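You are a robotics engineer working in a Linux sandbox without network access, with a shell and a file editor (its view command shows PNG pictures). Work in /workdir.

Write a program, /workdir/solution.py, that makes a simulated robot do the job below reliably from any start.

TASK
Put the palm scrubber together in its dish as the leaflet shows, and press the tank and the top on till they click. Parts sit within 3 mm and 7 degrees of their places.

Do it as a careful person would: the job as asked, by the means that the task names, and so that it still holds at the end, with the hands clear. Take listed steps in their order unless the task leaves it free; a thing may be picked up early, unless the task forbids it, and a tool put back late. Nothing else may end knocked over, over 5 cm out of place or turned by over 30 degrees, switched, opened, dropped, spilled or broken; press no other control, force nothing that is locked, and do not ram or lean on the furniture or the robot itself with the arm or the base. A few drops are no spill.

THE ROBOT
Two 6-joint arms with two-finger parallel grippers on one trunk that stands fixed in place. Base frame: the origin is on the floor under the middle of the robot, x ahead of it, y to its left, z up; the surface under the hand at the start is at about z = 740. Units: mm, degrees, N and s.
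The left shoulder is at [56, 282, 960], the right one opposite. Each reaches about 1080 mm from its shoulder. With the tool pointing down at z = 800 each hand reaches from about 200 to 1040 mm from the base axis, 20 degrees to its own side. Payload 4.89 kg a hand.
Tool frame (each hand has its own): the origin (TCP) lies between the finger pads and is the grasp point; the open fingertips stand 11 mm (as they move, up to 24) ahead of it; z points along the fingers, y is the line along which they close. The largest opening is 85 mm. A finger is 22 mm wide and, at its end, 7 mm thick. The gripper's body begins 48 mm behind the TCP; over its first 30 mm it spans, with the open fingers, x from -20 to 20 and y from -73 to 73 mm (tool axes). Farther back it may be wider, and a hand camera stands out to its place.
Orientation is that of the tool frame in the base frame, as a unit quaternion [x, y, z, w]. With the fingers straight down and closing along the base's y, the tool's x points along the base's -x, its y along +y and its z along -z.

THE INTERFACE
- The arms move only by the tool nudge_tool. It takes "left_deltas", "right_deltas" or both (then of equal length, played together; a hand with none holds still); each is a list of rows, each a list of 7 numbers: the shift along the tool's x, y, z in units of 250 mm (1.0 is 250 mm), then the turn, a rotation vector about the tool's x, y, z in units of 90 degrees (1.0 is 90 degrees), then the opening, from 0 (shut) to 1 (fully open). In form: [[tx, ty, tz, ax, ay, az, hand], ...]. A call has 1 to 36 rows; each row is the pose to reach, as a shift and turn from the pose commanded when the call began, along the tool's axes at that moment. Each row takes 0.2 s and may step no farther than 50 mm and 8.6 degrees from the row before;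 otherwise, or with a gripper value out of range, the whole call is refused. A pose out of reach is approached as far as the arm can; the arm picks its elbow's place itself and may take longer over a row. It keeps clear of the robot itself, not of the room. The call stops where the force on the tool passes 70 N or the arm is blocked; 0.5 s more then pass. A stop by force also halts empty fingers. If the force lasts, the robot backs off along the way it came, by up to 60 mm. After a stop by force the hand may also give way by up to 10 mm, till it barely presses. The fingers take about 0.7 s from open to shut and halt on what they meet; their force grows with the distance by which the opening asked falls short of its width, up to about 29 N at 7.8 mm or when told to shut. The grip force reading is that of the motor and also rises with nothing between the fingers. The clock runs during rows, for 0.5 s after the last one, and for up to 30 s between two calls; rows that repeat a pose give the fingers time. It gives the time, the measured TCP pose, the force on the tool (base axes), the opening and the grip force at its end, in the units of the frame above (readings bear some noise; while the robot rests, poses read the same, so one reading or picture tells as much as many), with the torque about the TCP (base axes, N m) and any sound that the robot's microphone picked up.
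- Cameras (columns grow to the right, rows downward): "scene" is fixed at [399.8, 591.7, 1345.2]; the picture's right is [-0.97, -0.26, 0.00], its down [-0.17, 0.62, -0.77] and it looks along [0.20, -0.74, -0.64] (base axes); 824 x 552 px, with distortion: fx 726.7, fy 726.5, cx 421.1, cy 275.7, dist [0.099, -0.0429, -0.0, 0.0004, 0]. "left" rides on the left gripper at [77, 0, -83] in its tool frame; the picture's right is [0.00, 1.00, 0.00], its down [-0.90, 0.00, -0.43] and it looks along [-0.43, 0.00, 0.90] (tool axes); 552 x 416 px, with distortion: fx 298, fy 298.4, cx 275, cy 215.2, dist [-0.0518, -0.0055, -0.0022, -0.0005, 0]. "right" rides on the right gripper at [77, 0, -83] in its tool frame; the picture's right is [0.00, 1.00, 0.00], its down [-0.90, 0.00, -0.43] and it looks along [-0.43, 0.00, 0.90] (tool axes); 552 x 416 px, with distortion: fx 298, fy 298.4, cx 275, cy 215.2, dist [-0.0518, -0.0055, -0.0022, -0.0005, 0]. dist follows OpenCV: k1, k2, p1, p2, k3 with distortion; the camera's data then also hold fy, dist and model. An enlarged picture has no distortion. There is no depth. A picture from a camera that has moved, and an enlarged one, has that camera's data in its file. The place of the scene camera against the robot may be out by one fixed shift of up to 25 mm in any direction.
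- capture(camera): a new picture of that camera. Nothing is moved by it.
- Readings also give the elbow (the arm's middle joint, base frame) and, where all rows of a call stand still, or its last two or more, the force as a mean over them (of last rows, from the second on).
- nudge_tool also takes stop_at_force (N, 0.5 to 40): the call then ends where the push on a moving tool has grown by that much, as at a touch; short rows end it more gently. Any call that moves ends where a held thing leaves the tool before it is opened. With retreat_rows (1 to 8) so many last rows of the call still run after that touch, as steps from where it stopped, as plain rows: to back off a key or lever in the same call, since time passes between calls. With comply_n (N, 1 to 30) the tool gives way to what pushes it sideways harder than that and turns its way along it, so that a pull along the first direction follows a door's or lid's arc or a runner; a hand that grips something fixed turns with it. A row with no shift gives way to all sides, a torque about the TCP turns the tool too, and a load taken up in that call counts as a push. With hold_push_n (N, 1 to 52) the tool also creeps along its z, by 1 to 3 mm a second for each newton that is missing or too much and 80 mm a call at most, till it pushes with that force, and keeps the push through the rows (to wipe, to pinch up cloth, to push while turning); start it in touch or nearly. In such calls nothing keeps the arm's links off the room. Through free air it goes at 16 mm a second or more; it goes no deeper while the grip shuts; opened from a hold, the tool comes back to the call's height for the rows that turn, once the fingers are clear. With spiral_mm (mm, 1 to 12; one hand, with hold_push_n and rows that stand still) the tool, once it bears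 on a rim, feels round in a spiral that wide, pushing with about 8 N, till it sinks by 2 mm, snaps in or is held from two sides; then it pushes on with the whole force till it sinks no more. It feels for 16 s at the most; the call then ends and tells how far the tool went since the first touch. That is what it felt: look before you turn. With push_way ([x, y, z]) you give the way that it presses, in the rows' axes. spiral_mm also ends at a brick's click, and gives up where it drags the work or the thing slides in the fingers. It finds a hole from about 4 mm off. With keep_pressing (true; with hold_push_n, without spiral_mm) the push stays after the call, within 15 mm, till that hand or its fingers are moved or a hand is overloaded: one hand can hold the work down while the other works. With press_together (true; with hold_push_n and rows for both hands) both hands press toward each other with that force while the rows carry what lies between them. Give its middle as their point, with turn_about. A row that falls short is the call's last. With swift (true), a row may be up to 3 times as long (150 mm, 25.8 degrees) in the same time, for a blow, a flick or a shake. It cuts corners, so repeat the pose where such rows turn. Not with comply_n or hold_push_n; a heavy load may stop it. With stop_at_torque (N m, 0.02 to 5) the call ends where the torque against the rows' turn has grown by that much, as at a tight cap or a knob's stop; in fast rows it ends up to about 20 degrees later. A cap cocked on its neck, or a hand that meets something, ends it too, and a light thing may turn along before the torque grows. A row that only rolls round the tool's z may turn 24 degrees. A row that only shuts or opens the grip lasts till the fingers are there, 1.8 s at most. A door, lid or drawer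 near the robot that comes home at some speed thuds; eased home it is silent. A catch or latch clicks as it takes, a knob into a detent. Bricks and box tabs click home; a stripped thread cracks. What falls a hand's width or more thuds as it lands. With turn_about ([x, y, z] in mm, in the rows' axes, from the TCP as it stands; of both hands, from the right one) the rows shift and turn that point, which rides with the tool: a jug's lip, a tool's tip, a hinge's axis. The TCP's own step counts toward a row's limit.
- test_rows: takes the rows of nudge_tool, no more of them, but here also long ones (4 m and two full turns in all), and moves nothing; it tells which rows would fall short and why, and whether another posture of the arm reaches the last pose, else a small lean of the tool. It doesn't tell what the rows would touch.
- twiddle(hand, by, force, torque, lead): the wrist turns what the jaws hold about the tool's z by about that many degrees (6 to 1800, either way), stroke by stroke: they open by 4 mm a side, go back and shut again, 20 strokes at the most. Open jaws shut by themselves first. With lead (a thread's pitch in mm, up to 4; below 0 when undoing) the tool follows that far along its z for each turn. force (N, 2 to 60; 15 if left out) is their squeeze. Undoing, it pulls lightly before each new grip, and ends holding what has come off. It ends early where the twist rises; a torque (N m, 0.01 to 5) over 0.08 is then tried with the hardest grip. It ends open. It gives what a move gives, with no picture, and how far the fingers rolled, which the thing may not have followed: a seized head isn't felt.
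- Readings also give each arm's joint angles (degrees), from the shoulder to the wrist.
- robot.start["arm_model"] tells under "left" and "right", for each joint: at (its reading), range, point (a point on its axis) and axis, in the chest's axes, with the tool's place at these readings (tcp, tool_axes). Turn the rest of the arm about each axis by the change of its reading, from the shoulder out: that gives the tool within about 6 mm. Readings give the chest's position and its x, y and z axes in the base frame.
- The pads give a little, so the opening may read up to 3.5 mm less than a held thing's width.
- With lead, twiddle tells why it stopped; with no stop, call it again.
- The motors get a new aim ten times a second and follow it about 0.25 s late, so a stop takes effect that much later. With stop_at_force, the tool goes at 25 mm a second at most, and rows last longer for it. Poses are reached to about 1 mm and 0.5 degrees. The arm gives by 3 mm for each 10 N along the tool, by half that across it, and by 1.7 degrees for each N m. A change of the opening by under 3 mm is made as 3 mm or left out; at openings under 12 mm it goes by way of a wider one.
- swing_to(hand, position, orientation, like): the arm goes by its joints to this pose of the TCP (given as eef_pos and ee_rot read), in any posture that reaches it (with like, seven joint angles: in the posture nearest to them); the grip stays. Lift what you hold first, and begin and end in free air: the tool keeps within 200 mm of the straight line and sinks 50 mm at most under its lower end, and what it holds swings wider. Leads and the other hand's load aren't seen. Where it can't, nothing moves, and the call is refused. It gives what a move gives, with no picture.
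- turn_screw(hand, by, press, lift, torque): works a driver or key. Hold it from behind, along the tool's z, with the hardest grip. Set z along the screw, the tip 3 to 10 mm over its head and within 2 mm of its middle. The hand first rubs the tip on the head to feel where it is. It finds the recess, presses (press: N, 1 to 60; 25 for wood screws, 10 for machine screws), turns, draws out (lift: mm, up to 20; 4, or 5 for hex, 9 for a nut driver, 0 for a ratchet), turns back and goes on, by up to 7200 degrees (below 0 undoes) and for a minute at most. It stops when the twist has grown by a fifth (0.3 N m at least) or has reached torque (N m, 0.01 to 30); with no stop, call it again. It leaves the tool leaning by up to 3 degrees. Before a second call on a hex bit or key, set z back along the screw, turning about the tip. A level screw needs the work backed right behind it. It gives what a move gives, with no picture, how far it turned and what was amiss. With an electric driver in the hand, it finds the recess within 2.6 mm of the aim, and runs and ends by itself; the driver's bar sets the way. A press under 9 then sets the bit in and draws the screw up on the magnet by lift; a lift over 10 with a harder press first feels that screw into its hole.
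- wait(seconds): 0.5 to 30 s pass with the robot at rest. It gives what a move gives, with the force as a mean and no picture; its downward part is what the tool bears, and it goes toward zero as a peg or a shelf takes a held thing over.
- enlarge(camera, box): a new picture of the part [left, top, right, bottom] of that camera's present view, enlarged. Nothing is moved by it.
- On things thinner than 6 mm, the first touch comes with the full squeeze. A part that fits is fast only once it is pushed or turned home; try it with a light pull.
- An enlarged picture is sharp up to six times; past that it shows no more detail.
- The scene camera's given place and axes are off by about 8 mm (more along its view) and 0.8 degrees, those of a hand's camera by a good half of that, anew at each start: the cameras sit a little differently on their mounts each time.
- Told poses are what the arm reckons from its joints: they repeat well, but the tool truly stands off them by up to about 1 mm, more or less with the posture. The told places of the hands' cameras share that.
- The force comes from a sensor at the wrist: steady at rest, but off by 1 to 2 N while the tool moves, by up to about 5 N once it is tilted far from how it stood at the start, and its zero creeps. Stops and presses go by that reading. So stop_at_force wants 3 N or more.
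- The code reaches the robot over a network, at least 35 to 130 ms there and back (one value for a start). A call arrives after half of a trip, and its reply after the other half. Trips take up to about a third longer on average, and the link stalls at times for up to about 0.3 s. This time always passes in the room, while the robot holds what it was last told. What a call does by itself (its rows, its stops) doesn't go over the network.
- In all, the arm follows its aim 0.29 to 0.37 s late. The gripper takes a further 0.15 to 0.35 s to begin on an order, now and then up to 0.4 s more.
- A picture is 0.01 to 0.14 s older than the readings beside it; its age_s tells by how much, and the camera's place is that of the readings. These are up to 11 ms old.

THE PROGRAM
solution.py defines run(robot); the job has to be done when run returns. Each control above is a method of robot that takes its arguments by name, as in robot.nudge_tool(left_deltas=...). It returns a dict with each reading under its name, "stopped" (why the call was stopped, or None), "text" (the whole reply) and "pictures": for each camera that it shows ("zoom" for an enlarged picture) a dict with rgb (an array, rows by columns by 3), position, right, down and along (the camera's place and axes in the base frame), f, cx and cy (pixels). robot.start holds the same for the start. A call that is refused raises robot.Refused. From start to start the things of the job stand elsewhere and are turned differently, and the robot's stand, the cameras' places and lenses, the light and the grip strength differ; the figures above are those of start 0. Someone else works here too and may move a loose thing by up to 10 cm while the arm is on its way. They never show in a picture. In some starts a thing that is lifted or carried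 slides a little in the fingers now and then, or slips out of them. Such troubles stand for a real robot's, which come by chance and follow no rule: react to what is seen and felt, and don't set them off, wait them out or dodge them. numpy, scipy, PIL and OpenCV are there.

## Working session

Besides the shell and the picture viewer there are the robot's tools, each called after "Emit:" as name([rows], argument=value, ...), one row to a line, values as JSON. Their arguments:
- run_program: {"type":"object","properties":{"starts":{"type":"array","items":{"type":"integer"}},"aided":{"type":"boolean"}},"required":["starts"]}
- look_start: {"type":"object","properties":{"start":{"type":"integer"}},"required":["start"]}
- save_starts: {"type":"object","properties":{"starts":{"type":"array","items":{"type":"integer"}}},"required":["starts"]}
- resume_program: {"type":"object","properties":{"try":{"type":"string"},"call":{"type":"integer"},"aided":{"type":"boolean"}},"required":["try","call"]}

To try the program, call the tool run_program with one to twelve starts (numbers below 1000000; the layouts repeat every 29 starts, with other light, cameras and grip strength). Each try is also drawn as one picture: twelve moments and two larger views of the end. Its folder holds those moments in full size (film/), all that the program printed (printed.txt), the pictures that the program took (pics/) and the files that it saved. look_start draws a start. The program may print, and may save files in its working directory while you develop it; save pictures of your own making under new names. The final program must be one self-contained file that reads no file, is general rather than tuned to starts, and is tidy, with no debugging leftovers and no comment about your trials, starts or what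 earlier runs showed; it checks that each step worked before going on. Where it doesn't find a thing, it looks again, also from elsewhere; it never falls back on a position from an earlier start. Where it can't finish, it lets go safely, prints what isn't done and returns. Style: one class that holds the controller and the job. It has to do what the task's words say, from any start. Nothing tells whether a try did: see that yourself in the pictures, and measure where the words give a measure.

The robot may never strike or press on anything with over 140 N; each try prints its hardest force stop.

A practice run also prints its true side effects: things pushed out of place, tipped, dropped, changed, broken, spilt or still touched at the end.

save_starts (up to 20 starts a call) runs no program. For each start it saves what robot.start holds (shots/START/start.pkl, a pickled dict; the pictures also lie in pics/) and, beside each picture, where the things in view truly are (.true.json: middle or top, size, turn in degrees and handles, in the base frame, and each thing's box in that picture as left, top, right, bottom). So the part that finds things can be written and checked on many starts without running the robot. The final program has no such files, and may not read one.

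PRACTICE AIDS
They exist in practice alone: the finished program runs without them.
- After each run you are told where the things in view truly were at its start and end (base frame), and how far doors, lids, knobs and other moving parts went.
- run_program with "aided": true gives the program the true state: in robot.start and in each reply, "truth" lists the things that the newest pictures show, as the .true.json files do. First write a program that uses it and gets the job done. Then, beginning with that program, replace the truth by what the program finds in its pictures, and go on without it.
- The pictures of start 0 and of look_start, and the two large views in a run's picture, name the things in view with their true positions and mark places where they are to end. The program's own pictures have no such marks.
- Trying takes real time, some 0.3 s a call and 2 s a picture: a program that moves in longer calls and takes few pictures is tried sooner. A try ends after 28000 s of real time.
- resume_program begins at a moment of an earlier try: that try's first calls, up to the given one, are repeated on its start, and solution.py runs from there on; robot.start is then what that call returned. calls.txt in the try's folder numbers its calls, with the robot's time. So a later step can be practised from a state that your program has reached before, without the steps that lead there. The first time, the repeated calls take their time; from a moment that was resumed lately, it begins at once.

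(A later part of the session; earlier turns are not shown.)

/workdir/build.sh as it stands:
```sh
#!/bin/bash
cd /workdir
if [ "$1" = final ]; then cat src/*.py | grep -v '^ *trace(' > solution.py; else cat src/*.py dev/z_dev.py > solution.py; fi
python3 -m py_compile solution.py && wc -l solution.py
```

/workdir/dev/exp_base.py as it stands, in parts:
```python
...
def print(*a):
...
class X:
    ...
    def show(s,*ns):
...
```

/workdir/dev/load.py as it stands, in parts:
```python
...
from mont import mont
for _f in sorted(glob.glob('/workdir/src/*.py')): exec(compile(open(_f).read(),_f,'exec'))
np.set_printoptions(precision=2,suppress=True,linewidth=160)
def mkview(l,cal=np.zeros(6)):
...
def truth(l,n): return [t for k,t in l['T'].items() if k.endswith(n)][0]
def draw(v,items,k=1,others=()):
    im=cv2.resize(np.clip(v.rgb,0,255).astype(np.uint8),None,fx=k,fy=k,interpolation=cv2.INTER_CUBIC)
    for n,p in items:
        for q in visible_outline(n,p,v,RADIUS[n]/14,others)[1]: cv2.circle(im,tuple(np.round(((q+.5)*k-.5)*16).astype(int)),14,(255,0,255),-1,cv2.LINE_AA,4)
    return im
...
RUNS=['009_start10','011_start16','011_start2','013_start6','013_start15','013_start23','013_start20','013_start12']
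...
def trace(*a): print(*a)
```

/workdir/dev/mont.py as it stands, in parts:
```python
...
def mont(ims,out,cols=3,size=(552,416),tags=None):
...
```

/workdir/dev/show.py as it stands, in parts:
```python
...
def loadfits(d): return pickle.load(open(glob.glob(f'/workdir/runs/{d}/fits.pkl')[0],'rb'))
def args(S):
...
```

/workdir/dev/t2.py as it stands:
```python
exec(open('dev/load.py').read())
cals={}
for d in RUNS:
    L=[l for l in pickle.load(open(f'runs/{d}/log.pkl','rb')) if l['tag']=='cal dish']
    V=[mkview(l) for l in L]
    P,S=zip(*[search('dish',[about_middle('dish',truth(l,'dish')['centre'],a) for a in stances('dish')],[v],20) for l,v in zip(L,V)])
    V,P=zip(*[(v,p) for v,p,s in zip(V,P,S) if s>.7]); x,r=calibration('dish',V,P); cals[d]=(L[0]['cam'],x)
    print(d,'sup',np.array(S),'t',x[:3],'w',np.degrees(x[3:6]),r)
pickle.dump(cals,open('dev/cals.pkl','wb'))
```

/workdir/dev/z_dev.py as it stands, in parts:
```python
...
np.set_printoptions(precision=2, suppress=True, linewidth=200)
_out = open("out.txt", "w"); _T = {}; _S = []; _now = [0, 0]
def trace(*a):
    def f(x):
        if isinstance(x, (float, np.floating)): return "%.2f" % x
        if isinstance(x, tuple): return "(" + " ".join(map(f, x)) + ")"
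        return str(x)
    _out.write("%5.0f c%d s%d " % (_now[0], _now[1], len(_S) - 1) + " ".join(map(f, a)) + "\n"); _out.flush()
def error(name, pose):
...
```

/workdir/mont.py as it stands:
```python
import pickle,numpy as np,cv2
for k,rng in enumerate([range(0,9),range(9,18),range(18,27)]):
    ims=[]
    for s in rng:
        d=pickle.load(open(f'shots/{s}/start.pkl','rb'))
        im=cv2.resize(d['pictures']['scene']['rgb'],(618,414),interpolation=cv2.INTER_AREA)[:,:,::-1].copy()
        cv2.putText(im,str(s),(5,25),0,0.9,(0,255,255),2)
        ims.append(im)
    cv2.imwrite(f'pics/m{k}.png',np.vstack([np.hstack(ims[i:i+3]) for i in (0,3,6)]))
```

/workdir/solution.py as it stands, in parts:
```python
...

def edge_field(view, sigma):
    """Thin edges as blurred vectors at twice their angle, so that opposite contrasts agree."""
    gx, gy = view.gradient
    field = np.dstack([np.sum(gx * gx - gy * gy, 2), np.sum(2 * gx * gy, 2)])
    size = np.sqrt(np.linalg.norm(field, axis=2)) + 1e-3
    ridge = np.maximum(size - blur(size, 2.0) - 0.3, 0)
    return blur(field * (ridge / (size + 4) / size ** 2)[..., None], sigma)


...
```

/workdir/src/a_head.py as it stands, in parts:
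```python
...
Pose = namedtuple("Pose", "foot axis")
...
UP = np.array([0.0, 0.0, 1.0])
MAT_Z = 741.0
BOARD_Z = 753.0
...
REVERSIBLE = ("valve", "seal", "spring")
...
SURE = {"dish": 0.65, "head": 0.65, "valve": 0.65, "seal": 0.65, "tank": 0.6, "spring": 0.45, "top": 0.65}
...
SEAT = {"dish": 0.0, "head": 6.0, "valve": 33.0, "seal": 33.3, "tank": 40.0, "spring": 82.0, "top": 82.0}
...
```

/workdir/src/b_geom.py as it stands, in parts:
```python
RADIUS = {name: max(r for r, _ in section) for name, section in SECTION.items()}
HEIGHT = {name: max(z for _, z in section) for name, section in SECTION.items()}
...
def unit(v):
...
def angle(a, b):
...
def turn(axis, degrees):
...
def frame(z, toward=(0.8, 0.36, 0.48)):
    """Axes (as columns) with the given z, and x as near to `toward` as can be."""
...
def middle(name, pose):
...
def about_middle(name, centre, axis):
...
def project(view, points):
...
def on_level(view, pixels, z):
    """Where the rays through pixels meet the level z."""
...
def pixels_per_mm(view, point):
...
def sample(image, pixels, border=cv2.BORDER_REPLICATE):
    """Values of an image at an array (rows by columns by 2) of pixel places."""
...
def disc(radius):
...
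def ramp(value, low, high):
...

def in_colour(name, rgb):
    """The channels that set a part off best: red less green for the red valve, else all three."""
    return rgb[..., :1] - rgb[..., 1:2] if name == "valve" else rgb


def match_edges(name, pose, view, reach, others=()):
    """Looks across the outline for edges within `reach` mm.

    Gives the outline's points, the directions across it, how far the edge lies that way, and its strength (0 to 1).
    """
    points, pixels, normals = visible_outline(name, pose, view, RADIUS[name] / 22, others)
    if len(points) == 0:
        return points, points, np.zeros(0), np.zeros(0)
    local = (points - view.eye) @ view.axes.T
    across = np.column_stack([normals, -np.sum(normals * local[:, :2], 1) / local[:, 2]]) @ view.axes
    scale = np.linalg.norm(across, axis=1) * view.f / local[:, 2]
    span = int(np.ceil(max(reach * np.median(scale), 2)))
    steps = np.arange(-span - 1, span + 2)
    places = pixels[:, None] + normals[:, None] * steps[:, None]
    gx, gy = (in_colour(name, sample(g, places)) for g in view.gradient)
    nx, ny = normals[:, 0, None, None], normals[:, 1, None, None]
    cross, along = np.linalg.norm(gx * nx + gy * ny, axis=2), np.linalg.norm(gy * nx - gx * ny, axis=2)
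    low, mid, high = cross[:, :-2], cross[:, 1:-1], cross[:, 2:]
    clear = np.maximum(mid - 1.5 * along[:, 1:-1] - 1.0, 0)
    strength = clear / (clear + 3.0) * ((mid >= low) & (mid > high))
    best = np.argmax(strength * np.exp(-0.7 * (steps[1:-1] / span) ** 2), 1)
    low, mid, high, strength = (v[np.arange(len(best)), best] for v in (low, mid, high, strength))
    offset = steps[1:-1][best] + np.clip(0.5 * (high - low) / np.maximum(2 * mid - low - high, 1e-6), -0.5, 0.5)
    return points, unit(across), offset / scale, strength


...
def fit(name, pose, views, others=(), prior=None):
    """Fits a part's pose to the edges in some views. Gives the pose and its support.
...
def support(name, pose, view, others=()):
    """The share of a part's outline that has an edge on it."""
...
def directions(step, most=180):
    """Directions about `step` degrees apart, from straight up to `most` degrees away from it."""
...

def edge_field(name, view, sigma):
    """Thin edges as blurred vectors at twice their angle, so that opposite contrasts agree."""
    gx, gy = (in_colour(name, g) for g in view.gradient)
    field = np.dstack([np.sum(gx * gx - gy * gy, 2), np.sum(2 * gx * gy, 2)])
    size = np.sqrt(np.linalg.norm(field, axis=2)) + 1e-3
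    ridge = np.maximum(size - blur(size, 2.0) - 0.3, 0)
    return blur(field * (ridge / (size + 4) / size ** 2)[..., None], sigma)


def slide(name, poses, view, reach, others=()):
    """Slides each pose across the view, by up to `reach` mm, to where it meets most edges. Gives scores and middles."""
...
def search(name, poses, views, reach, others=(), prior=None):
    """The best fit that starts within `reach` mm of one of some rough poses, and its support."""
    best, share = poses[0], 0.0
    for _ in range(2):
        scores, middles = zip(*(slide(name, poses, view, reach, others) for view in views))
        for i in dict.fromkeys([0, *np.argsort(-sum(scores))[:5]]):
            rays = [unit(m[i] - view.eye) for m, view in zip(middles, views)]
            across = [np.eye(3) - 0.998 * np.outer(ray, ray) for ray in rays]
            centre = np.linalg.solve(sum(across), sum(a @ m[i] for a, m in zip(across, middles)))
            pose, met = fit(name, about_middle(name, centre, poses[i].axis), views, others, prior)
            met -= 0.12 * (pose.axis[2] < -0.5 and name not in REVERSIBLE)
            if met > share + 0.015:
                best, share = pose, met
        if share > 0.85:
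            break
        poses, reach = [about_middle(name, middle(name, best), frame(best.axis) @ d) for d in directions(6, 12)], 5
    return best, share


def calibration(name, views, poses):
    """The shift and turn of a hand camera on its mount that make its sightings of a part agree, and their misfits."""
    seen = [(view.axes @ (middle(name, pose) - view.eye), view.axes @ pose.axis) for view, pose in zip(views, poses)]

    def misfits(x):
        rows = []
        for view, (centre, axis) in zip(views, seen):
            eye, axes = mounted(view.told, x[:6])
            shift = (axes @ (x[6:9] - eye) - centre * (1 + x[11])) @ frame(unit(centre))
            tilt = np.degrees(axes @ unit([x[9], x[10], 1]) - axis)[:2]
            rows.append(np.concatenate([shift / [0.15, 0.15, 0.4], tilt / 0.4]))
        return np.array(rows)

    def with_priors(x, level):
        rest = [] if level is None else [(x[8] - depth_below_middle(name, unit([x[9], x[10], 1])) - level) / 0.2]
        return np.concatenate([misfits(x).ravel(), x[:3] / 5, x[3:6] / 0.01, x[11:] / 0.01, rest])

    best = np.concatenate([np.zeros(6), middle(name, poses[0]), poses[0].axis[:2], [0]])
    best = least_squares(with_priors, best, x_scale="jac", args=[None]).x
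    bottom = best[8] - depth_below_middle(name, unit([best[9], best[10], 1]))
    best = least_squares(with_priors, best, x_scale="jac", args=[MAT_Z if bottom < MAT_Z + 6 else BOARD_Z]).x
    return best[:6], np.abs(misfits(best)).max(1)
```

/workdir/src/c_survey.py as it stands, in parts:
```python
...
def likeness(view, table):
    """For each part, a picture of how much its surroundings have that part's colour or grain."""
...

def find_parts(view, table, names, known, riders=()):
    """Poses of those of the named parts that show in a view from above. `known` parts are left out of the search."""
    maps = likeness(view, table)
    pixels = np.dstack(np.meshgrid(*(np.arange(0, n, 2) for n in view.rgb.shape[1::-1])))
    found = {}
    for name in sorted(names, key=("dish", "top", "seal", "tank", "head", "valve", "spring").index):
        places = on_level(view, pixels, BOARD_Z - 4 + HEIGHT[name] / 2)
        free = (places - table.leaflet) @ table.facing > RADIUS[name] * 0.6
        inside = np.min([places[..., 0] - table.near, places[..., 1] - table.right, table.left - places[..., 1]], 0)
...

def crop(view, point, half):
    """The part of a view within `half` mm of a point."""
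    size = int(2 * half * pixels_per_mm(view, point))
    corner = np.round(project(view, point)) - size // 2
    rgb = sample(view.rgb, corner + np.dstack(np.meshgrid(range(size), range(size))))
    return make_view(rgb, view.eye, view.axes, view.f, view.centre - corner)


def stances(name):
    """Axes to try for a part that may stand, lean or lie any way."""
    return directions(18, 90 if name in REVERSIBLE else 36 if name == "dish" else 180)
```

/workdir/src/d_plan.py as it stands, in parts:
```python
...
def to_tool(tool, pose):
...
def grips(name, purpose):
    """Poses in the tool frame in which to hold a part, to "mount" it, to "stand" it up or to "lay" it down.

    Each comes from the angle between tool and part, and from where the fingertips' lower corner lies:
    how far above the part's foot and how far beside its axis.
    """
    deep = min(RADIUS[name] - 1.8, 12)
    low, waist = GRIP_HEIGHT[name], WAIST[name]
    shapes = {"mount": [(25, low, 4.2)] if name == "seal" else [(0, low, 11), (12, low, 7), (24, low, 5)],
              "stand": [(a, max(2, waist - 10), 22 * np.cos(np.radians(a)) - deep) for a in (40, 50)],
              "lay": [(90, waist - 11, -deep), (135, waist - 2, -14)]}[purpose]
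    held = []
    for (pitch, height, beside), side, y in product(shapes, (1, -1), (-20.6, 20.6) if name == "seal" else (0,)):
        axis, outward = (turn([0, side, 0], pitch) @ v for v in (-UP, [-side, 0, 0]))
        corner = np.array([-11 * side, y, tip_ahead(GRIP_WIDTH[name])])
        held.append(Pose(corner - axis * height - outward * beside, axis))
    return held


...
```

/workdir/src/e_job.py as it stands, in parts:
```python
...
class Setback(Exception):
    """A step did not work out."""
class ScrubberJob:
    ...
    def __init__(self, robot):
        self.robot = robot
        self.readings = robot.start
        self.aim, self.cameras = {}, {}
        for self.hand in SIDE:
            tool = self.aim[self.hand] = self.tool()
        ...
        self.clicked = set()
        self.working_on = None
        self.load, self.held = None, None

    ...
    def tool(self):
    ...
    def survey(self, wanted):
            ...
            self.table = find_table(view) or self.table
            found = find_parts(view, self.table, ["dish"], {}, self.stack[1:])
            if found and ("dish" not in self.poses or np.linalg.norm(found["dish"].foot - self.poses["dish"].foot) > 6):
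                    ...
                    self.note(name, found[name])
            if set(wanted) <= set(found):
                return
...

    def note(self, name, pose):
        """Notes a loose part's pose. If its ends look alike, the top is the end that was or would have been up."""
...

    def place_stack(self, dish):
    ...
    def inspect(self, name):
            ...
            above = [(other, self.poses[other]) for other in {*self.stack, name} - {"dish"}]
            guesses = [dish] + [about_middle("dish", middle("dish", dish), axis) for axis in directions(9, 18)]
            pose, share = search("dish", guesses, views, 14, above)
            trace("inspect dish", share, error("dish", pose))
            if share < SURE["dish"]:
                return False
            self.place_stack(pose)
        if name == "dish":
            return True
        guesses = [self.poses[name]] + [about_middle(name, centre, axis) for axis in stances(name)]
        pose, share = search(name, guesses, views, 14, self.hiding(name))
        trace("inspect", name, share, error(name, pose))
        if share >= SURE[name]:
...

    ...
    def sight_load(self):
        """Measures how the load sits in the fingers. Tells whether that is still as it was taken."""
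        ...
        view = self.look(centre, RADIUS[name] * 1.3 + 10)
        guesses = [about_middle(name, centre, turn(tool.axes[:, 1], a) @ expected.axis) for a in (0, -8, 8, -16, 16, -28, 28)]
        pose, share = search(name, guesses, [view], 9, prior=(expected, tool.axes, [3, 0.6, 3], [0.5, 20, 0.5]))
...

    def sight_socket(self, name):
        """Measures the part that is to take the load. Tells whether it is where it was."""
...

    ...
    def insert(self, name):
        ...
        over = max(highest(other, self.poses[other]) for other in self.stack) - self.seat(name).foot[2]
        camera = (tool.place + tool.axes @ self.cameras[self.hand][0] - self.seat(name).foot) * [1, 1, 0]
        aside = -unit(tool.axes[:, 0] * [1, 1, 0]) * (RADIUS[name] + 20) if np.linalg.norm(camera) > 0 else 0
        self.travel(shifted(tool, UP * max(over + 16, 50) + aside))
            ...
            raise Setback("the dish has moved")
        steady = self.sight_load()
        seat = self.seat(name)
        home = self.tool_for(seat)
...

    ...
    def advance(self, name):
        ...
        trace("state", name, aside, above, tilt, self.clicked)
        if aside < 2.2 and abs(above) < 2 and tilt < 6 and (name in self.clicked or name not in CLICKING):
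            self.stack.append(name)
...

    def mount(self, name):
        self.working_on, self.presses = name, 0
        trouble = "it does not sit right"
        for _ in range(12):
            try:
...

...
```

```bash
cd /workdir && cat > dev/ed.py <<'EOF'
def sub(f,a,b,n=1):
    p='/workdir/src/'+{'a':'a_head','b':'b_geom','c':'c_survey','d':'d_plan','e':'e_job'}[f]+'.py'; s=open(p).read()
    assert s.count(a)>=1, 'missing: '+a
    assert n==0 or s.count(a)==n, 'count %d: '%s.count(a)+a
    open(p,'w').write(s.replace(a,b))
def span(f,a,b,new):
    p='/workdir/src/'+{'a':'a_head','b':'b_geom','c':'c_survey','d':'d_plan','e':'e_job'}[f]+'.py'; s=open(p).read()
    i=s.index(a); j=s.index(b,i+1) if b else len(s)
    open(p,'w').write(s[:i]+new+s[j:])
EOF
python3 - <<'EOF'
exec(open('/workdir/dev/ed.py').read())
sub('b',"in_colour(name, sample(g, places))","sample(g, places)")
sub('b',"edge_field(name, view,","edge_field(view,",2); sub('b',"(in_colour(name, g) for g in view.gradient)","view.gradient")
span('b','def in_colour','def match_edges','''def redness(view):
    """A view in which only the edges of red things are left."""
    return view._replace(gradient=[np.dstack([g[..., 0] - g[..., 1], g[..., 0] - g[..., 2]]) for g in view.gradient])


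''')
span('c','def find_parts','def crop','''def candidates(view, table, likely, name, taken):
    """Up to five places on the mat, away from the parts already `taken`, that look like a part; and how much so."""
    pixels = np.dstack(np.meshgrid(*(np.arange(0, n, 2) for n in view.rgb.shape[1::-1])))
    peaks = ((likely > 0.08) & (likely >= cv2.dilate(likely, disc(4)) - 0.004))[::2, ::2]
    places = on_level(view, pixels[peaks], BOARD_Z - 4 + HEIGHT[name] / 2)
    inside = np.min([places[:, 0] - table.near, places[:, 1] - table.right, table.left - places[:, 1]], 0)
    score = likely[::2, ::2][peaks] * (0.5 + 0.5 * ramp(inside, 0, 15))
    score *= (inside > -10) & ((places - table.leaflet) @ table.facing > RADIUS[name] * 0.6)
    for other, pose in taken.items():
        sight = np.linalg.norm(np.cross(unit(places - view.eye), middle(other, pose) - view.eye), axis=1)
        score *= sight > RADIUS[other] + 3
    for _ in range(5):
        if score.any():
            place = places[np.argmax(score)]
            yield place, score.max()
            score *= np.linalg.norm(places - place, axis=1) > RADIUS[name]


def find_part(view, table, likely, name, taken, before, riders=()):
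    """A part's pose in a view from above, or None. It is preferred where it was `before`; `riders` sit on it."""
    best = -1, None
    for place, score in candidates(view, table, likely, name, taken):
        guesses = [about_middle(name, place, axis) for axis in stances(name)]
        hiding = [(rider, Pose(guesses[0].foot + UP * SEAT[rider], UP)) for rider in riders]
        pose, share = search(name, guesses, [crop(view, place, RADIUS[name] * 2.2 + 5)], 3 + RADIUS[name] / 2, hiding,
                             (guesses[0], np.eye(3), [50, 50, 4], [1e3] * 3))
        trace("find", name, place, score, share)
        stayed = before is not None and np.linalg.norm(middle(name, pose) - middle(name, before)) < 20
        rank = share + min(score, 0.4) + 0.15 * stayed
        if share > SURE[name] * 0.7 and rank > best[0]:
            best = rank, pose
    return best[1]


''')
span('e',"            found = find_parts(view, self.table, [\"dish\"]","            if set(wanted) <=",'''            likely, found = likeness(view, self.table), {}
            for name in sorted(("dish", "top", "seal", "head", "tank", "valve", "spring"),
                               key=lambda n: n != "dish" and n in wanted):
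                if name in self.stack[1:] or name == self.load:
                    continue
                riders = self.stack[1:] if name == "dish" else ()
                pose = find_part(view, self.table, likely[name], name, found, self.poses.get(name), riders)
                if pose:
                    self.note(name, pose, rough=True)
                    found.update({n: self.poses[n] for n in (name, *riders)})
''')
span('e','    def note(','        if name in REVERSIBLE','''    def note(self, name, pose, rough=False):
        """Notes a part's pose. If its ends look alike, the top is the end that was up before it toppled."""
        if name == "dish":
            if not (rough and "head" in self.stack and np.linalg.norm(pose.foot - self.poses["dish"].foot) < 6):
                self.place_stack(pose)
            return
''')
span('e',"        guesses = [self.poses[name]] + [about","        trace(\"inspect\", name",'''        if name == "valve":
            views = [redness(view) for view in views]
        guesses = [self.poses[name]] + [about_middle(name, centre, axis) for axis in stances(name)]
        pose, share = search(name, guesses, views, 14, self.hiding(name))
        if on_dish and name in ("valve", "spring"):
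            # Too little of these stands out of the hole to show their tilt, so straight is given the benefit.
            seat = self.seat(name)
            straight, met = search(name, [seat], views, 14, self.hiding(name), (seat, np.eye(3), [9] * 3, [0.02] * 3))
            trace("straight", met, error(name, straight), "free", share, error(name, pose))
            pose, share = (straight, met) if met > share - 0.1 else (pose, share)
''')
EOF
./build.sh; cat > lg <<'EOF'
#!/bin/bash
# lg RUN [pattern] : short log
grep -v -E ' (find|table|still there|over) ' /workdir/runs/$1/out.txt | grep -E "${2:-.}" | sed -E 's/ +/ /g; s/\.0(,|\])/\1/g' | cut -c1-${3:-170}
EOF
chmod +x lg
```

```text
1353 solution.py
```

Emit:
run_program(starts=[3], aided=true)

```text
start 3: the program ran to its end; ended at 256 s after 194 calls; force stops 0; side effects: none; picture: runs/015_start3/film.png
truly, at the start (base frame, mm): scrubber dish middle [773.0, 114.0, 764.0], turned -11.0 degrees; bristle head middle [641.0, 144.0, 773.0], turned -157.0 degrees; soap valve middle [614.0, 303.0, 764.0], turned 90.0 degrees; tank seal middle [622.0, 250.0, 756.0], turned 178.0 degrees; pump spring middle [684.0, 222.0, 763.0], turned 13.0 degrees; soap tank middle [765.0, 256.0, 779.0], turned 43.0 degrees; pump top middle [759.0, -59.0, 768.0], turned -156.0 degrees; striped glass cloth middle [597.0, 455.0, 750.0], its own corners [[701.0, 556.0, 745.0], [540.0, 582.0, 741.0], [504.0, 341.0, 741.0], [691.0, 342.0, 743.0]], 55% lying open; checked tea towel middle [807.0, 452.0, 754.0], its own corners [[854.0, 488.0, 748.0], [751.0, 564.0, 726.0], [704.0, 335.0, 748.0], [916.0, 358.0, 741.0]], 37% lying open; tray divider middle [675.0, -117.0, 766.0], turned 0.0 degrees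; cloth tray middle [705.0, -280.0, 760.0], turned -90.0 degrees; small grey board middle [707.0, 121.0, 747.0], turned -87.0 degrees
truly, at the end (base frame, mm): scrubber dish middle [773.0, 114.0, 764.0], turned -11.0 degrees; bristle head middle [774.0, 113.0, 779.0], turned -161.0 degrees; soap valve middle [774.0, 113.0, 797.0], turned 119.0 degrees; tank seal middle [622.0, 250.0, 756.0], turned 178.0 degrees; pump spring middle [684.0, 222.0, 763.0], turned 13.0 degrees; soap tank middle [765.0, 256.0, 779.0], turned 43.0 degrees; pump top middle [759.0, -59.0, 768.0], turned -156.0 degrees; lemon curd jar middle [585.0, -510.0, 766.0], turned -90.0 degrees; striped glass cloth middle [597.0, 455.0, 750.0], its own corners [[701.0, 556.0, 745.0], [540.0, 582.0, 741.0], [504.0, 341.0, 741.0], [691.0, 342.0, 743.0]], 55% lying open; plum jam jar middle [575.0, -605.0, 766.0], turned -90.0 degrees; shortbread box middle [705.0, -510.0, 756.0], turned 3.0 degrees; fudge box middle [690.0, -600.0, 755.0], turned -4.0 degrees; cloth tray middle [705.0, -280.0, 760.0], turned -90.0 degrees
Not done (seal: the fingers cannot get at it). Still to be mounted: seal, tank, spring, top
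```

```bash
cd /workdir; ./lg 015_start3 | tail -n +20 | head -70
```

```text
 124 c84 s69 load valve 0.99 slid 0.79 [-4.48 0.96 6.19] 9.27 ERR [ 3.7 -0.5 -5.3] tilt 9.5/0 at [798, 107, 845]
 128 c87 s69 lower valve offset [0. 0. 0.] at [0.63 0.51 9.19] short 9.19 push [0.3 0.1 1.5]
 131 c89 s69 lower valve offset [-0.97 0.26 -0. ] at [-0.97 0.41 8.99] short 8.99 push [-0.4 0.6 1.4]
 134 c91 s69 lower valve offset [ 0.97 -0.26 0. ] at [ 1.03 -0.69 9.09] short 9.08 push [ 0. -0.2 1.4]
 136 c93 s69 lower valve offset [-0.26 -0.97 0. ] at [ 0.13 -0.99 9.09] short 9.08 push [-0.2 0.5 1. ]
 139 c95 s69 lower valve offset [ 0.26 0.97 -0. ] at [0.33 0.91 9.09] short 9.09 push [-0.3 -0.1 1.5]
 142 c97 s69 lower valve offset [-1.93 0.52 -0. ] at [-2.27 0.41 8.99] short 8.99 push [-1. 0.1 2.2]
 145 c99 s69 lower valve offset [-2.63 0.58 -0. ] at [-2.37 0.31 8.89] short 8.89 push [0.1 0.1 1.5]
 146 c100 s69 SETBACK valve it does not go in
 152 c104 s70 load valve 1.00 slid 0.76 [ 1.64 -0.73 -2.97] 4.21 ERR [ 2.3 -0.6 -1.9] tilt 4.5/9 at [672, 120, 793]
 156 c106 s70 set down valve 1.56 [-0.1 -0.2 1.3]
 163 c113 s71 inspect valve 0.99 ERR [-0.1 0.2 0.4] tilt 0.7/0 at [675, 120, 764]
 163 c113 s71 state valve 97.86 -32.42 0.72 set()
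 163 c113 s71 grasp valve mount left ([ 0. 0. 38.7] [ 0. 0. -1.]) 26.00 roll 0.30 [-0.01 -0. -1. ] (15.18 39.85)
 171 c119 s73 grip valve 11.90 [ 0.36 -0.36 0.17] [ 0.1 -0.2 0.8]
 175 c122 s74 socket head 0.94 [ 0.73 -0.42 -0.01] 0.16 ERR [-0.7 0.4 0.3] tilt 0.2/0 at [774, 113, 779]
 175 c123 s75 load valve 0.99 slid 0.45 [-0.25 0.36 -0.13] 0.81 ERR [-0.1 0.5 0.1] tilt 0.7/1 at [798, 107, 846]
 175 c123 s76 load valve 0.99 [-0.3 0.39 -0.05] 0.31 ERR [-0.1 0.5 0. ] tilt 0.3/1 at [798, 107, 846]
 180 c126 s76 lower valve offset [0. 0. 0.] at [ 0.19 -0.13 0.23] short 0.23 push [-1. 0.9 5.4]
 186 c132 s77 inspect dish 0.87 ERR [-0.4 -0.6 0.5] tilt 0.2/0 at [773, 114, 764]
 186 c132 s79 straight 0.78 ERR [-0.7 0.2 -0.5] tilt 0.2/0 at [774, 113, 797] free 0.79 ERR [-0.9 0.4 -0.5] tilt 1.4/0 at [774, 113, 797]
 186 c132 s79 inspect valve 0.78 ERR [-0.7 0.2 -0.5] tilt 0.2/0 at [774, 113, 797]
 186 c132 s79 state valve 0.84 -0.26 0.00 set()
 192 c136 s80 inspect seal 0.96 ERR [-0.5 0.2 0.7] tilt 0.2/0 at [622, 250, 756]
 192 c136 s80 state seal 203.76 -31.97 0.42 set()
 192 c136 s80 SETBACK seal the fingers cannot get at it
 197 c141 s81 inspect seal 0.94 ERR [-0.2 0.1 0.5] tilt 0.4/0 at [622, 250, 756]
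 197 c141 s81 state seal 203.54 -32.26 0.31 set()
 197 c141 s81 SETBACK seal the fingers cannot get at it
 203 c146 s82 inspect seal 0.96 ERR [-0.5 0.2 1.2] tilt 0.5/0 at [622, 250, 756]
 203 c146 s82 state seal 203.76 -31.53 0.62 set()
 203 c146 s82 SETBACK seal the fingers cannot get at it
 209 c151 s83 inspect seal 0.95 ERR [-0.3 0.4 0.7] tilt 0.4/0 at [622, 250, 756]
 209 c151 s83 state seal 203.80 -31.97 0.48 set()
 209 c151 s83 SETBACK seal the fingers cannot get at it
 214 c156 s84 inspect seal 0.97 ERR [-0.3 0.1 0.5] tilt 0.2/0 at [622, 250, 756]
 214 c156 s84 state seal 203.63 -32.22 0.28 set()
 214 c156 s84 SETBACK seal the fingers cannot get at it
 219 c161 s85 inspect seal 0.96 ERR [-0.2 0.1 0.4] tilt 0.3/0 at [622, 250, 756]
 219 c161 s85 state seal 203.50 -32.34 0.14 set()
 219 c161 s85 SETBACK seal the fingers cannot get at it
 224 c166 s86 inspect seal 0.96 ERR [-0.5 0.4 1.2] tilt 0.6/0 at [622, 250, 756]
 224 c166 s86 state seal 203.93 -31.55 0.69 set()
 224 c166 s86 SETBACK seal the fingers cannot get at it
 229 c171 s87 inspect seal 0.96 ERR [-0.4 0.1 0.9] tilt 0.5/0 at [622, 250, 756]
 229 c171 s87 state seal 203.63 -31.83 0.53 set()
 229 c171 s87 SETBACK seal the fingers cannot get at it
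 234 c176 s88 inspect seal 0.97 ERR [-0.5 0.2 0.9] tilt 0.5/0 at [622, 250, 756]
 234 c176 s88 state seal 203.82 -31.83 0.61 set()
 234 c176 s88 SETBACK seal the fingers cannot get at it
 239 c181 s89 inspect seal 0.96 ERR [-0.3 0.1 0.4] tilt 0.3/0 at [622, 250, 756]
 239 c181 s89 state seal 203.64 -32.35 0.22 set()
 239 c181 s89 SETBACK seal the fingers cannot get at it
 244 c186 s90 inspect seal 0.95 ERR [-0.2 0.4 0.3] tilt 0.0/0 at [622, 250, 756]
 244 c186 s90 state seal 203.75 -32.38 0.24 set()
 244 c186 s90 SETBACK seal the fingers cannot get at it
 250 c191 s91 inspect seal 0.95 ERR [-0.5 0.1 0.6] tilt 0.2/0 at [622, 250, 756]
 250 c191 s91 state seal 203.75 -32.14 0.18 set()
 250 c191 s91 SETBACK seal the fingers cannot get at it
```

```bash
cd /workdir && python3 - <<'EOF'
exec(open('/workdir/dev/ed.py').read())
sub('d',"[-side, 0, 0]))","[side, 0, 0]))"); sub('d',"[-11 * side, y,","[11 * side, y,")
span('e',"        guesses = [about_middle(name, centre, turn(tool.axes","    def sight_socket",'''        firm, share = search(name, [expected], [view], 2, prior=(expected, tool.axes, [0.6, 0.6, 0.15], [0.2, 0.4, 0.2]))
        guesses = [about_middle(name, centre, turn(tool.axes[:, 1], a) @ expected.axis) for a in range(-30, 31, 6)]
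        loose, met = search(name, [firm] + guesses, [view], 10, prior=(expected, tool.axes, [2, 0.4, 2], [0.3, 4, 0.3]))
        trace("load", name, share, (middle(name, firm) - centre) @ tool.axes, angle(firm.axis, expected.axis), error(name, firm), "loose", met, (middle(name, loose) - centre) @ tool.axes, angle(loose.axis, expected.axis))
        steady = share > met - 0.12 and np.linalg.norm(middle(name, firm) - centre) < 2
        if met > SURE[name] * 0.75:
            self.held = to_tool(tool, firm if steady else loose)
        return steady

''')
sub('e','''        camera = (tool.place + tool.axes @ self.cameras[self.hand][0] - self.seat(name).foot) * [1, 1, 0]
''','')
sub('e'," if np.linalg.norm(camera) > 0 else 0","")
sub('e','''        steady = self.sight_load()
''','''        if not self.sight_load() and self.regrips < 2:
            self.regrips += 1
            raise Setback("it has slid in the fingers")
''')
sub('e',"self.working_on, self.presses = name, 0","self.working_on, self.presses, self.regrips = name, 0, 0")
sub('e',"        self.working_on = None\n","        self.working_on, self.presses, self.regrips = None, 0, 0\n")
sub('e','for _ in range(12):','for _ in range(8):')
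EOF
./build.sh
```

```text
1351 solution.py
```

Emit:
run_program(starts=[3], aided=true)

```text
start 3: the program ran to its end; ended at 507 s after 414 calls; force stops 0; side effects: none; picture: runs/016_start3/film.png
truly, at the start (base frame, mm): scrubber dish middle [773.0, 114.0, 764.0], turned -11.0 degrees; bristle head middle [641.0, 144.0, 773.0], turned -157.0 degrees; soap valve middle [614.0, 303.0, 764.0], turned 90.0 degrees; tank seal middle [622.0, 250.0, 756.0], turned 178.0 degrees; pump spring middle [684.0, 222.0, 763.0], turned 13.0 degrees; soap tank middle [765.0, 256.0, 779.0], turned 43.0 degrees; pump top middle [759.0, -59.0, 768.0], turned -156.0 degrees; striped glass cloth middle [597.0, 455.0, 750.0], its own corners [[701.0, 556.0, 745.0], [540.0, 582.0, 741.0], [504.0, 341.0, 741.0], [691.0, 342.0, 743.0]], 55% lying open; checked tea towel middle [807.0, 452.0, 754.0], its own corners [[854.0, 488.0, 748.0], [751.0, 564.0, 726.0], [704.0, 335.0, 748.0], [916.0, 358.0, 741.0]], 37% lying open; tray divider middle [675.0, -117.0, 766.0], turned 0.0 degrees; cloth tray middle [705.0, -280.0, 760.0], turned -90.0 degrees; small grey board middle [707.0, 121.0, 747.0], turned -87.0 degrees
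truly, at the end (base frame, mm): scrubber dish middle [773.0, 113.0, 764.0], turned -11.0 degrees; bristle head middle [774.0, 113.0, 779.0], turned -158.0 degrees; soap valve middle [774.0, 113.0, 797.0], turned 122.0 degrees; tank seal middle [775.0, 113.0, 789.0], turned 156.0 degrees; pump spring middle [774.0, 113.0, 845.0], turned -2.0 degrees; soap tank middle [774.0, 113.0, 819.0], turned 26.0 degrees; pump top middle [774.0, 113.0, 850.0], turned -115.0 degrees; lemon curd jar middle [585.0, -510.0, 766.0], turned -90.0 degrees; striped glass cloth middle [597.0, 455.0, 750.0], its own corners [[701.0, 556.0, 745.0], [540.0, 582.0, 741.0], [504.0, 341.0, 741.0], [691.0, 342.0, 743.0]], 55% lying open; plum jam jar middle [575.0, -605.0, 766.0], turned -90.0 degrees; shortbread box middle [705.0, -510.0, 756.0], turned 3.0 degrees; fudge box middle [690.0, -600.0, 755.0], turned -4.0 degrees; cloth tray middle [705.0, -280.0, 760.0], turned -90.0 degrees
Not done (top: not to be seen: top). Still to be mounted: top
```

```bash
cd /workdir; ./lg 016_start3 | tail -n +20 | grep -v -E 'inspect dish|grasp' | head -45
```

```text
 119 c91 s76 straight 0.79 ERR [-0.8 0. 0.2] tilt 0.1/0 at [774, 113, 797] free 0.80 ERR [-0.8 -0. 0.2] tilt 0.2/0 at [774, 113, 797]
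 119 c91 s76 inspect valve 0.79 ERR [-0.8 0. 0.2] tilt 0.1/0 at [774, 113, 797]
 119 c91 s76 state valve 0.84 -0.25 0.00 set()
 124 c95 s77 inspect seal 0.96 ERR [-0.6 0.4 1. ] tilt 0.2/0 at [622, 250, 756]
 124 c95 s77 state seal 203.87 -33.37 0.21 set()
 132 c101 s79 grip seal 6.80 [-0.04 -0.17 -0.29] [-1.1 -0.6 0.1]
 136 c104 s80 socket head 0.88 [ 0.1 -0.69 -0.01] 0.12 ERR [-0.4 -0.1 0.9] tilt 0.1/0 at [773, 113, 779]
 136 c105 s82 load seal 0.98 [ 1.42 -0.6 -0.12] 0.61 ERR [ 0. -0.4 -0.5] tilt 0.9/0 at [814, 102, 841] loose 0.98 [ 1.81 -0.4 -0.79] 0.44
 140 c108 s82 lower seal offset [0. 0. 0.] at [0.17 0.16 9.76] short -1.94 push [ 0.5 -0.2 0.6]
 147 c114 s84 inspect seal 0.93 ERR [-0.4 0.1 1.4] tilt 1.2/0 at [774, 113, 789]
 147 c114 s84 state seal 1.34 -0.34 1.18 set()
 152 c118 s85 inspect tank 0.88 ERR [-0.6 0.5 0.9] tilt 0.1/0 at [765, 256, 779]
 152 c118 s85 state tank 143.12 -40.49 0.18 set()
 160 c123 s87 grip tank 50.00 [ 0.3 -0.48 0.2 ] [-0.3 0.2 0.5]
 165 c126 s88 socket head 0.88 [ 0.59 -0.43 0.02] 0.05 ERR [-0.1 0.2 1.5] tilt 0.1/0 at [773, 113, 779]
 165 c127 s90 load tank 0.91 [ 0.27 0.18 -0.1 ] 0.11 ERR [-0.4 0.3 0.7] tilt 0.2/0 at [816, 103, 870] loose 0.91 [ 0.32 0.17 -0.18] 0.12
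 170 c130 s90 lower tank offset [0. 0. 0.] at [0.62 0.07 0.01] short 0.01 push [-1.2 -0.1 4.3]
 173 c131 s90 > ['heard: snap']
 180 c138 s92 inspect tank 0.86 ERR [-0.2 0. -0.1] tilt 0.1/0 at [774, 113, 819]
 180 c138 s92 state tank 2.11 -1.60 0.87 {'tank'}
 185 c142 s93 inspect spring 0.92 ERR [-0.1 0.7 1.4] tilt 0.7/0 at [684, 222, 763]
 185 c142 s93 state spring 140.47 -79.89 0.56 {'tank'}
 195 c148 s95 grip spring 19.00 [-0.45 0.39 -0.06] [0.1 0.3 0.3]
 200 c151 s96 socket tank 0.86 [ 1.27 -1.37 -0.14] 0.79 ERR [-0.6 -0.1 1.3] tilt 0.8/0 at [774, 113, 819]
 200 c152 s98 load spring 0.91 [-0.03 0.27 -0.08] 0.31 ERR [-1.1 -0.2 0.8] tilt 1.0/1 at [802, 108, 895] loose 0.92 [ 0.49 0.26 -0.83] 0.56
 205 c155 s98 lower spring offset [0. 0. 0.] at [-0.2 -0.43 -0.6 ] short -0.60 push [-0.1 0. 3.4]
 212 c161 s101 straight 0.74 ERR [-0.5 0.6 0.2] tilt 0.7/0 at [774, 112, 845] free 0.78 ERR [-0. 0.5 0.4] tilt 3.6/0 at [774, 112, 845]
 212 c161 s101 inspect spring 0.74 ERR [-0.5 0.6 0.2] tilt 0.7/0 at [774, 112, 845]
 212 c161 s101 state spring 1.89 -1.04 0.00 {'tank'}
 219 c165 s102 inspect top 0.90 ERR [-0.9 -0.2 0.6] tilt 0.4/0 at [759, -59, 768]
 219 c165 s102 state top 173.37 -82.00 1.05 {'tank'}
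 232 c171 s104 grip top 45.60 [ 0.13 -0.47 -0.45] [0.2 0.4 0.5]
 236 c174 s105 socket tank 0.83 [ 1.6 -0.54 -0.22] 0.72 ERR [-0.4 -0.2 1.3] tilt 0.7/0 at [774, 113, 819]
 236 c175 s107 load top 0.93 [-0.27 -0.34 -0.01] 0.19 ERR [-0.5 -0.2 0.4] tilt 0.9/1 at [814, 102, 901] loose 0.92 [-0.27 -0.34 -0. ] 0.25
 241 c178 s107 lower top offset [0. 0. 0.] at [ 0.21 -0.21 -0.23] short -0.24 push [-0.7 -0.6 3.4]
 244 c179 s107 > ['heard: snap']
 253 c186 s109 inspect top 0.60 ERR [ 0.1 0.1 -8.2] tilt 179.2/0 at [774, 113, 850]
 277 c214 s130 SETBACK top not to be seen: top
 287 c219 s132 inspect top 0.60 ERR [-0.1 0.2 -7.7] tilt 179.2/0 at [774, 113, 850]
 312 c247 s152 SETBACK top not to be seen: top
 322 c252 s154 inspect top 0.61 ERR [-0. 0.1 -8.2] tilt 179.5/0 at [774, 113, 850]
 348 c280 s175 SETBACK top not to be seen: top
 358 c285 s177 inspect top 0.60 ERR [ 0. 0.4 -8.7] tilt 179.6/0 at [774, 113, 850]
 382 c313 s197 SETBACK top not to be seen: top
 392 c318 s199 inspect top 0.57 ERR [-0.1 0.2 -8.8] tilt 179.7/0 at [774, 113, 850]
```

```bash
cd /workdir && sed -i 's/,14,(255,0,255)/,14*k,(255,0,255)/' dev/load.py; python3 dev/show.py 016_start3 "[82,84,98,101,105,109]"
```

```text
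(no output)
```

View /workdir/pics/m.png

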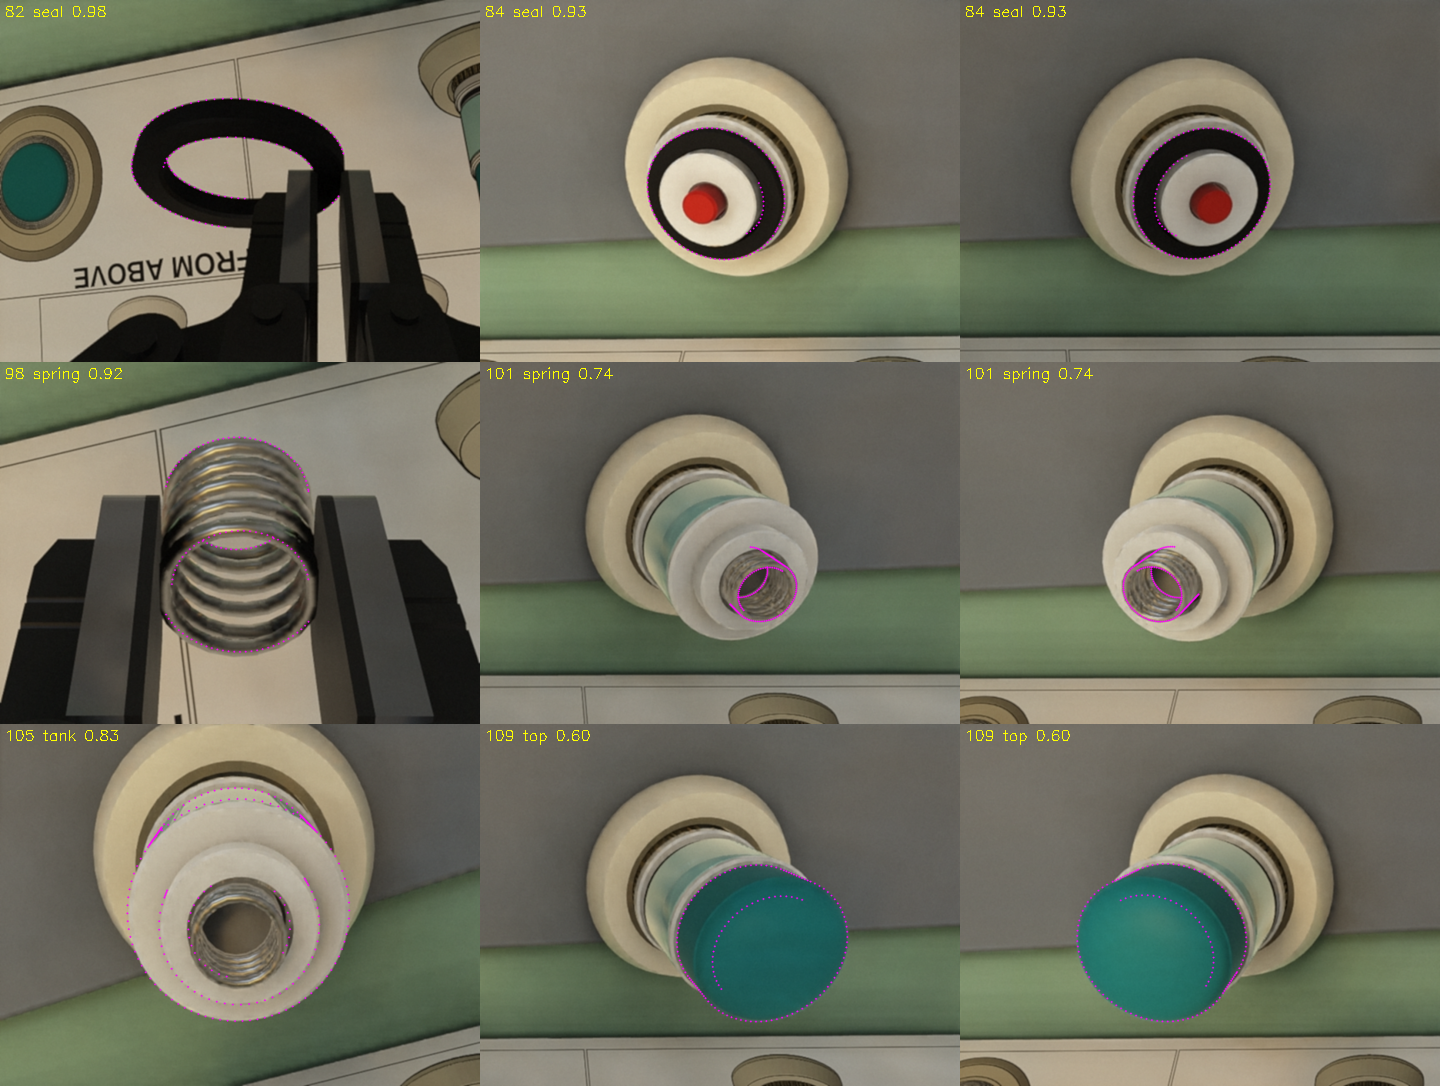

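```bash
cd /workdir && cat > dev/t11.py <<'EOF'
__name__='x'; exec(open('/workdir/dev/show.py').read())
F=loadfits('016_start3'); ims=[]
def drawsup(n,p,v,O=(),k=2):
    im=cv2.resize(np.clip(v.rgb*1.3,0,255).astype(np.uint8),None,fx=k,fy=k,interpolation=cv2.INTER_CUBIC)
    P,_,o,st=match_edges(n,p,v,.5,O); g=ramp(st,0,.4)*ramp(np.abs(o),.6,.25)
    for q,x in zip(project(v,P),g): cv2.circle(im,tuple(np.round(((q+.5)*k-.5)*16).astype(int)),16,(255,int(255*x),0),-1,cv2.LINE_AA,4)
    h=int(RADIUS[n]*3*pixels_per_mm(v,middle(n,p))*k)
    return cv2.getRectSubPix(im,(h,h),tuple(project(v,middle(n,p))*k))
for i in (109,102):
    n,P,V,r,O,pr=args(F[i]); p,s=fit(n,P[0],V,O); print(middle(n,p),angle(p.axis,UP),s)
    ims+=[drawsup(n,p,v,O) for v in V]
mont(ims,'pics/m.png',2,(500,500))
EOF
python3 dev/t11.py
```

```text
[773.98 113.12 850.12] 0.3340574711740338 0.8912013540665342
[758.09 -59.16 768.57] 0.35894583840412575 0.9034152725558016
```

View /workdir/pics/m.png

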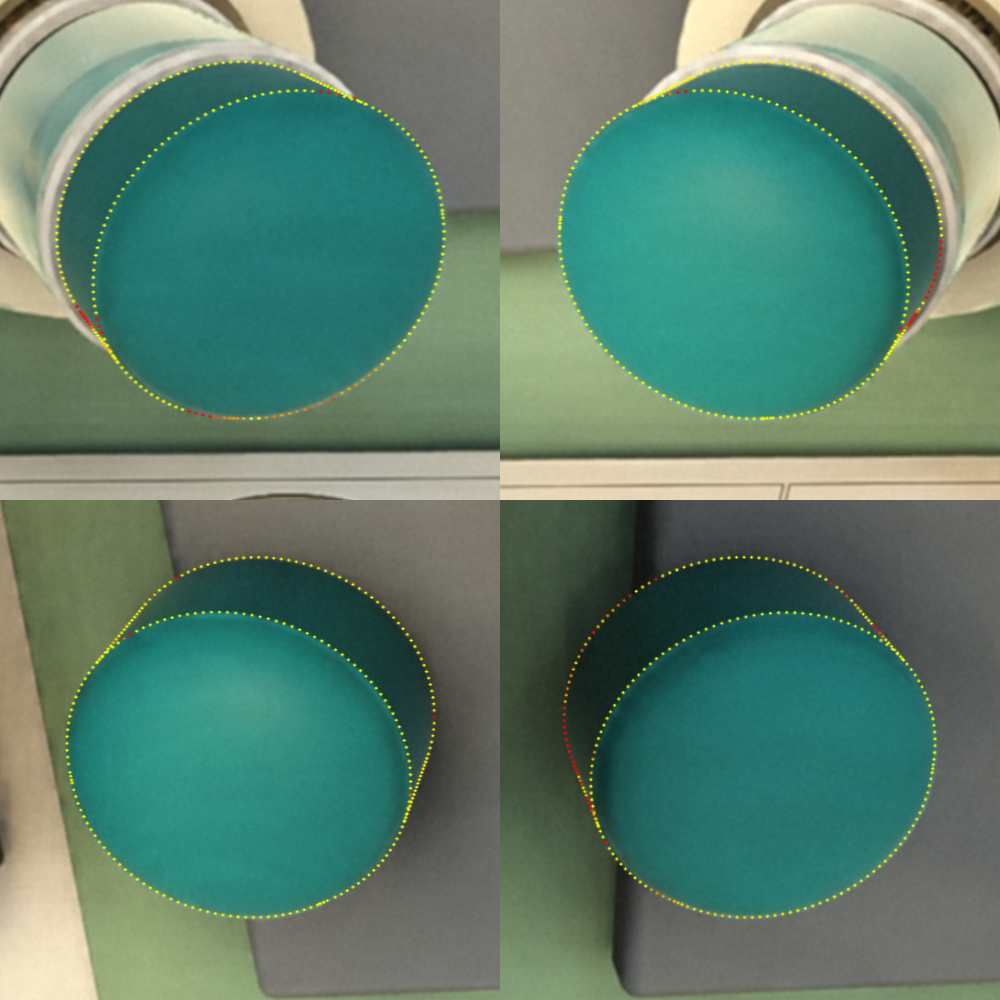

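```bash
cd /workdir && python3 - <<'EOF'
exec(open('/workdir/dev/ed.py').read())
span('b',"    best, share = poses[0], 0.0","def calibration",'''    def fitted(start):
        pose, met = fit(name, start, views, others, prior)
        return pose, met - 0.12 * (pose.axis[2] < -0.5 and name not in REVERSIBLE)

    best, share = fitted(poses[0])
    for _ in range(2):
        scores, middles = zip(*(slide(name, poses, view, reach, others) for view in views))
        ranked = np.argsort(-sum(scores))
        upright = [i for i in ranked if poses[i].axis[2] > 0.8]
        for i in dict.fromkeys([0, *upright[:3], *ranked[:5]]):
            rays = [unit(m[i] - view.eye) for m, view in zip(middles, views)]
            across = [np.eye(3) - 0.998 * np.outer(ray, ray) for ray in rays]
            centre = np.linalg.solve(sum(across), sum(a @ m[i] for a, m in zip(across, middles)))
            pose, met = fitted(about_middle(name, centre, poses[i].axis))
            if met > share + 0.015:
                best, share = pose, met
        if share > 0.85:
            break
        poses, reach = [about_middle(name, middle(name, best), frame(best.axis) @ d) for d in directions(6, 12)], 5
    return best, share


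''')
sub('b','''    """The best fit that starts within `reach` mm of one of some rough poses, and its support."""
''','''    """The best fit that starts within `reach` mm of one of some rough poses, and its support.

    Upside down a part shows few lines, which are easily met by chance, so such a fit counts for less.
    """
''')
span('e',"            guesses = [dish] + [about","            trace(\"inspect dish\"",'''            guesses = [dish] + [about_middle("dish", middle("dish", dish), axis) for axis in directions(9, 18)]
            pose, share = search("dish", guesses, views, 14, above)
            if angle(pose.axis, UP) < 3:
                level = Pose(np.array([*pose.foot[:2], BOARD_Z if pose.foot[2] > MAT_Z + 6 else MAT_Z]), UP)
                pose, share = fit("dish", pose, views, above, (level, np.eye(3), [3, 3, 0.3], [0.005] * 3))
''')
sub('e',"aside < 2.2 and abs(above) < 2 and","aside < 3 and abs(above) < 2.3 and")
s=open('/workdir/dev/z_dev.py').read()
s=s.replace('''    _out.write("%5.0f''','''    if a[0] == "SETBACK":
        _now.append(1)
        if len(_now) > 2 + _MOST: _out.write("ABORT %s\\n" % (a,)); raise KeyError("abort")
    _out.write("%5.0f''').replace("_out = open","_MOST = 4; _out = open")
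open('/workdir/dev/z_dev.py','w').write(s)
EOF
cat > dev/t12.py <<'EOF'
exec(open('dev/load.py').read())
cals=pickle.load(open('dev/cals.pkl','rb')); rng=np.random.default_rng(0)
A={d:pickle.load(open(f'runs/{d}/log.pkl','rb')) for d in RUNS}
for n in ['head','valve','seal','tank','spring','top']:
  out=[];t0=time.time();neg=[]
  for d in RUNS:
    L=[l for l in A[d] if l['tag']=='look '+n]
    if L[0]['cam']!=cals[d][0]: continue
    V=[mkview(l,cals[d][1]) for l in L]; t=truth(L[-1],n)
    if n=='valve': V=[redness(v) for v in V]
    for k in range(3):
        c=t['centre']+unit(rng.normal(size=3))*9
        p,s=search(n,[about_middle(n,c,a) for a in stances(n)],V,14)
        e=np.linalg.norm(middle(n,p)-t['centre']); a=abs(angle(p.axis,UP)-t['tilt']); out.append(s)
        if e>3.5 or a>3: print('BAD',n,d,round(s,2),middle(n,p)-t['centre'],round(angle(p.axis,UP)),t['tilt'])
    neg.append([search(o,[about_middle(o,t['centre'],a) for a in stances(o)],[mkview(l,cals[d][1]) for l in L],14)[1] for o in {'head':['tank','spring'],'tank':['head','spring'],'valve':['spring'],'top':['seal','tank'],'seal':['top','head']}.get(n,[])])
  print(n,np.percentile(out,[0,50,100]),'neg',np.max(neg,0),(time.time()-t0)/len(out))
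EOF
python3 dev/t2.py >/dev/null; python3 dev/t12.py; ./build.sh
```

```text
head [0.93 0.97 0.98] neg [0.44 0.39] 1.827152669429779
valve [0.96 0.99 0.99] neg [0.54] 1.0545574937547957
seal [0.86 0.99 1.  ] neg [0.58 0.45] 1.5246215065320332
tank [0.83 0.89 0.92] neg [0.51 0.6 ] 2.742572137287685
BAD spring 011_start2 0.46 [1.95 0.09 0.03] 16 90
BAD spring 011_start2 0.61 [-0.53  0.95  0.02] 96 90
spring [0.46 0.87 0.93] neg [] 1.3229454926082067
top [0.82 0.95 0.97] neg [0.41 0.37] 2.1517727829161144
1365 solution.py
```

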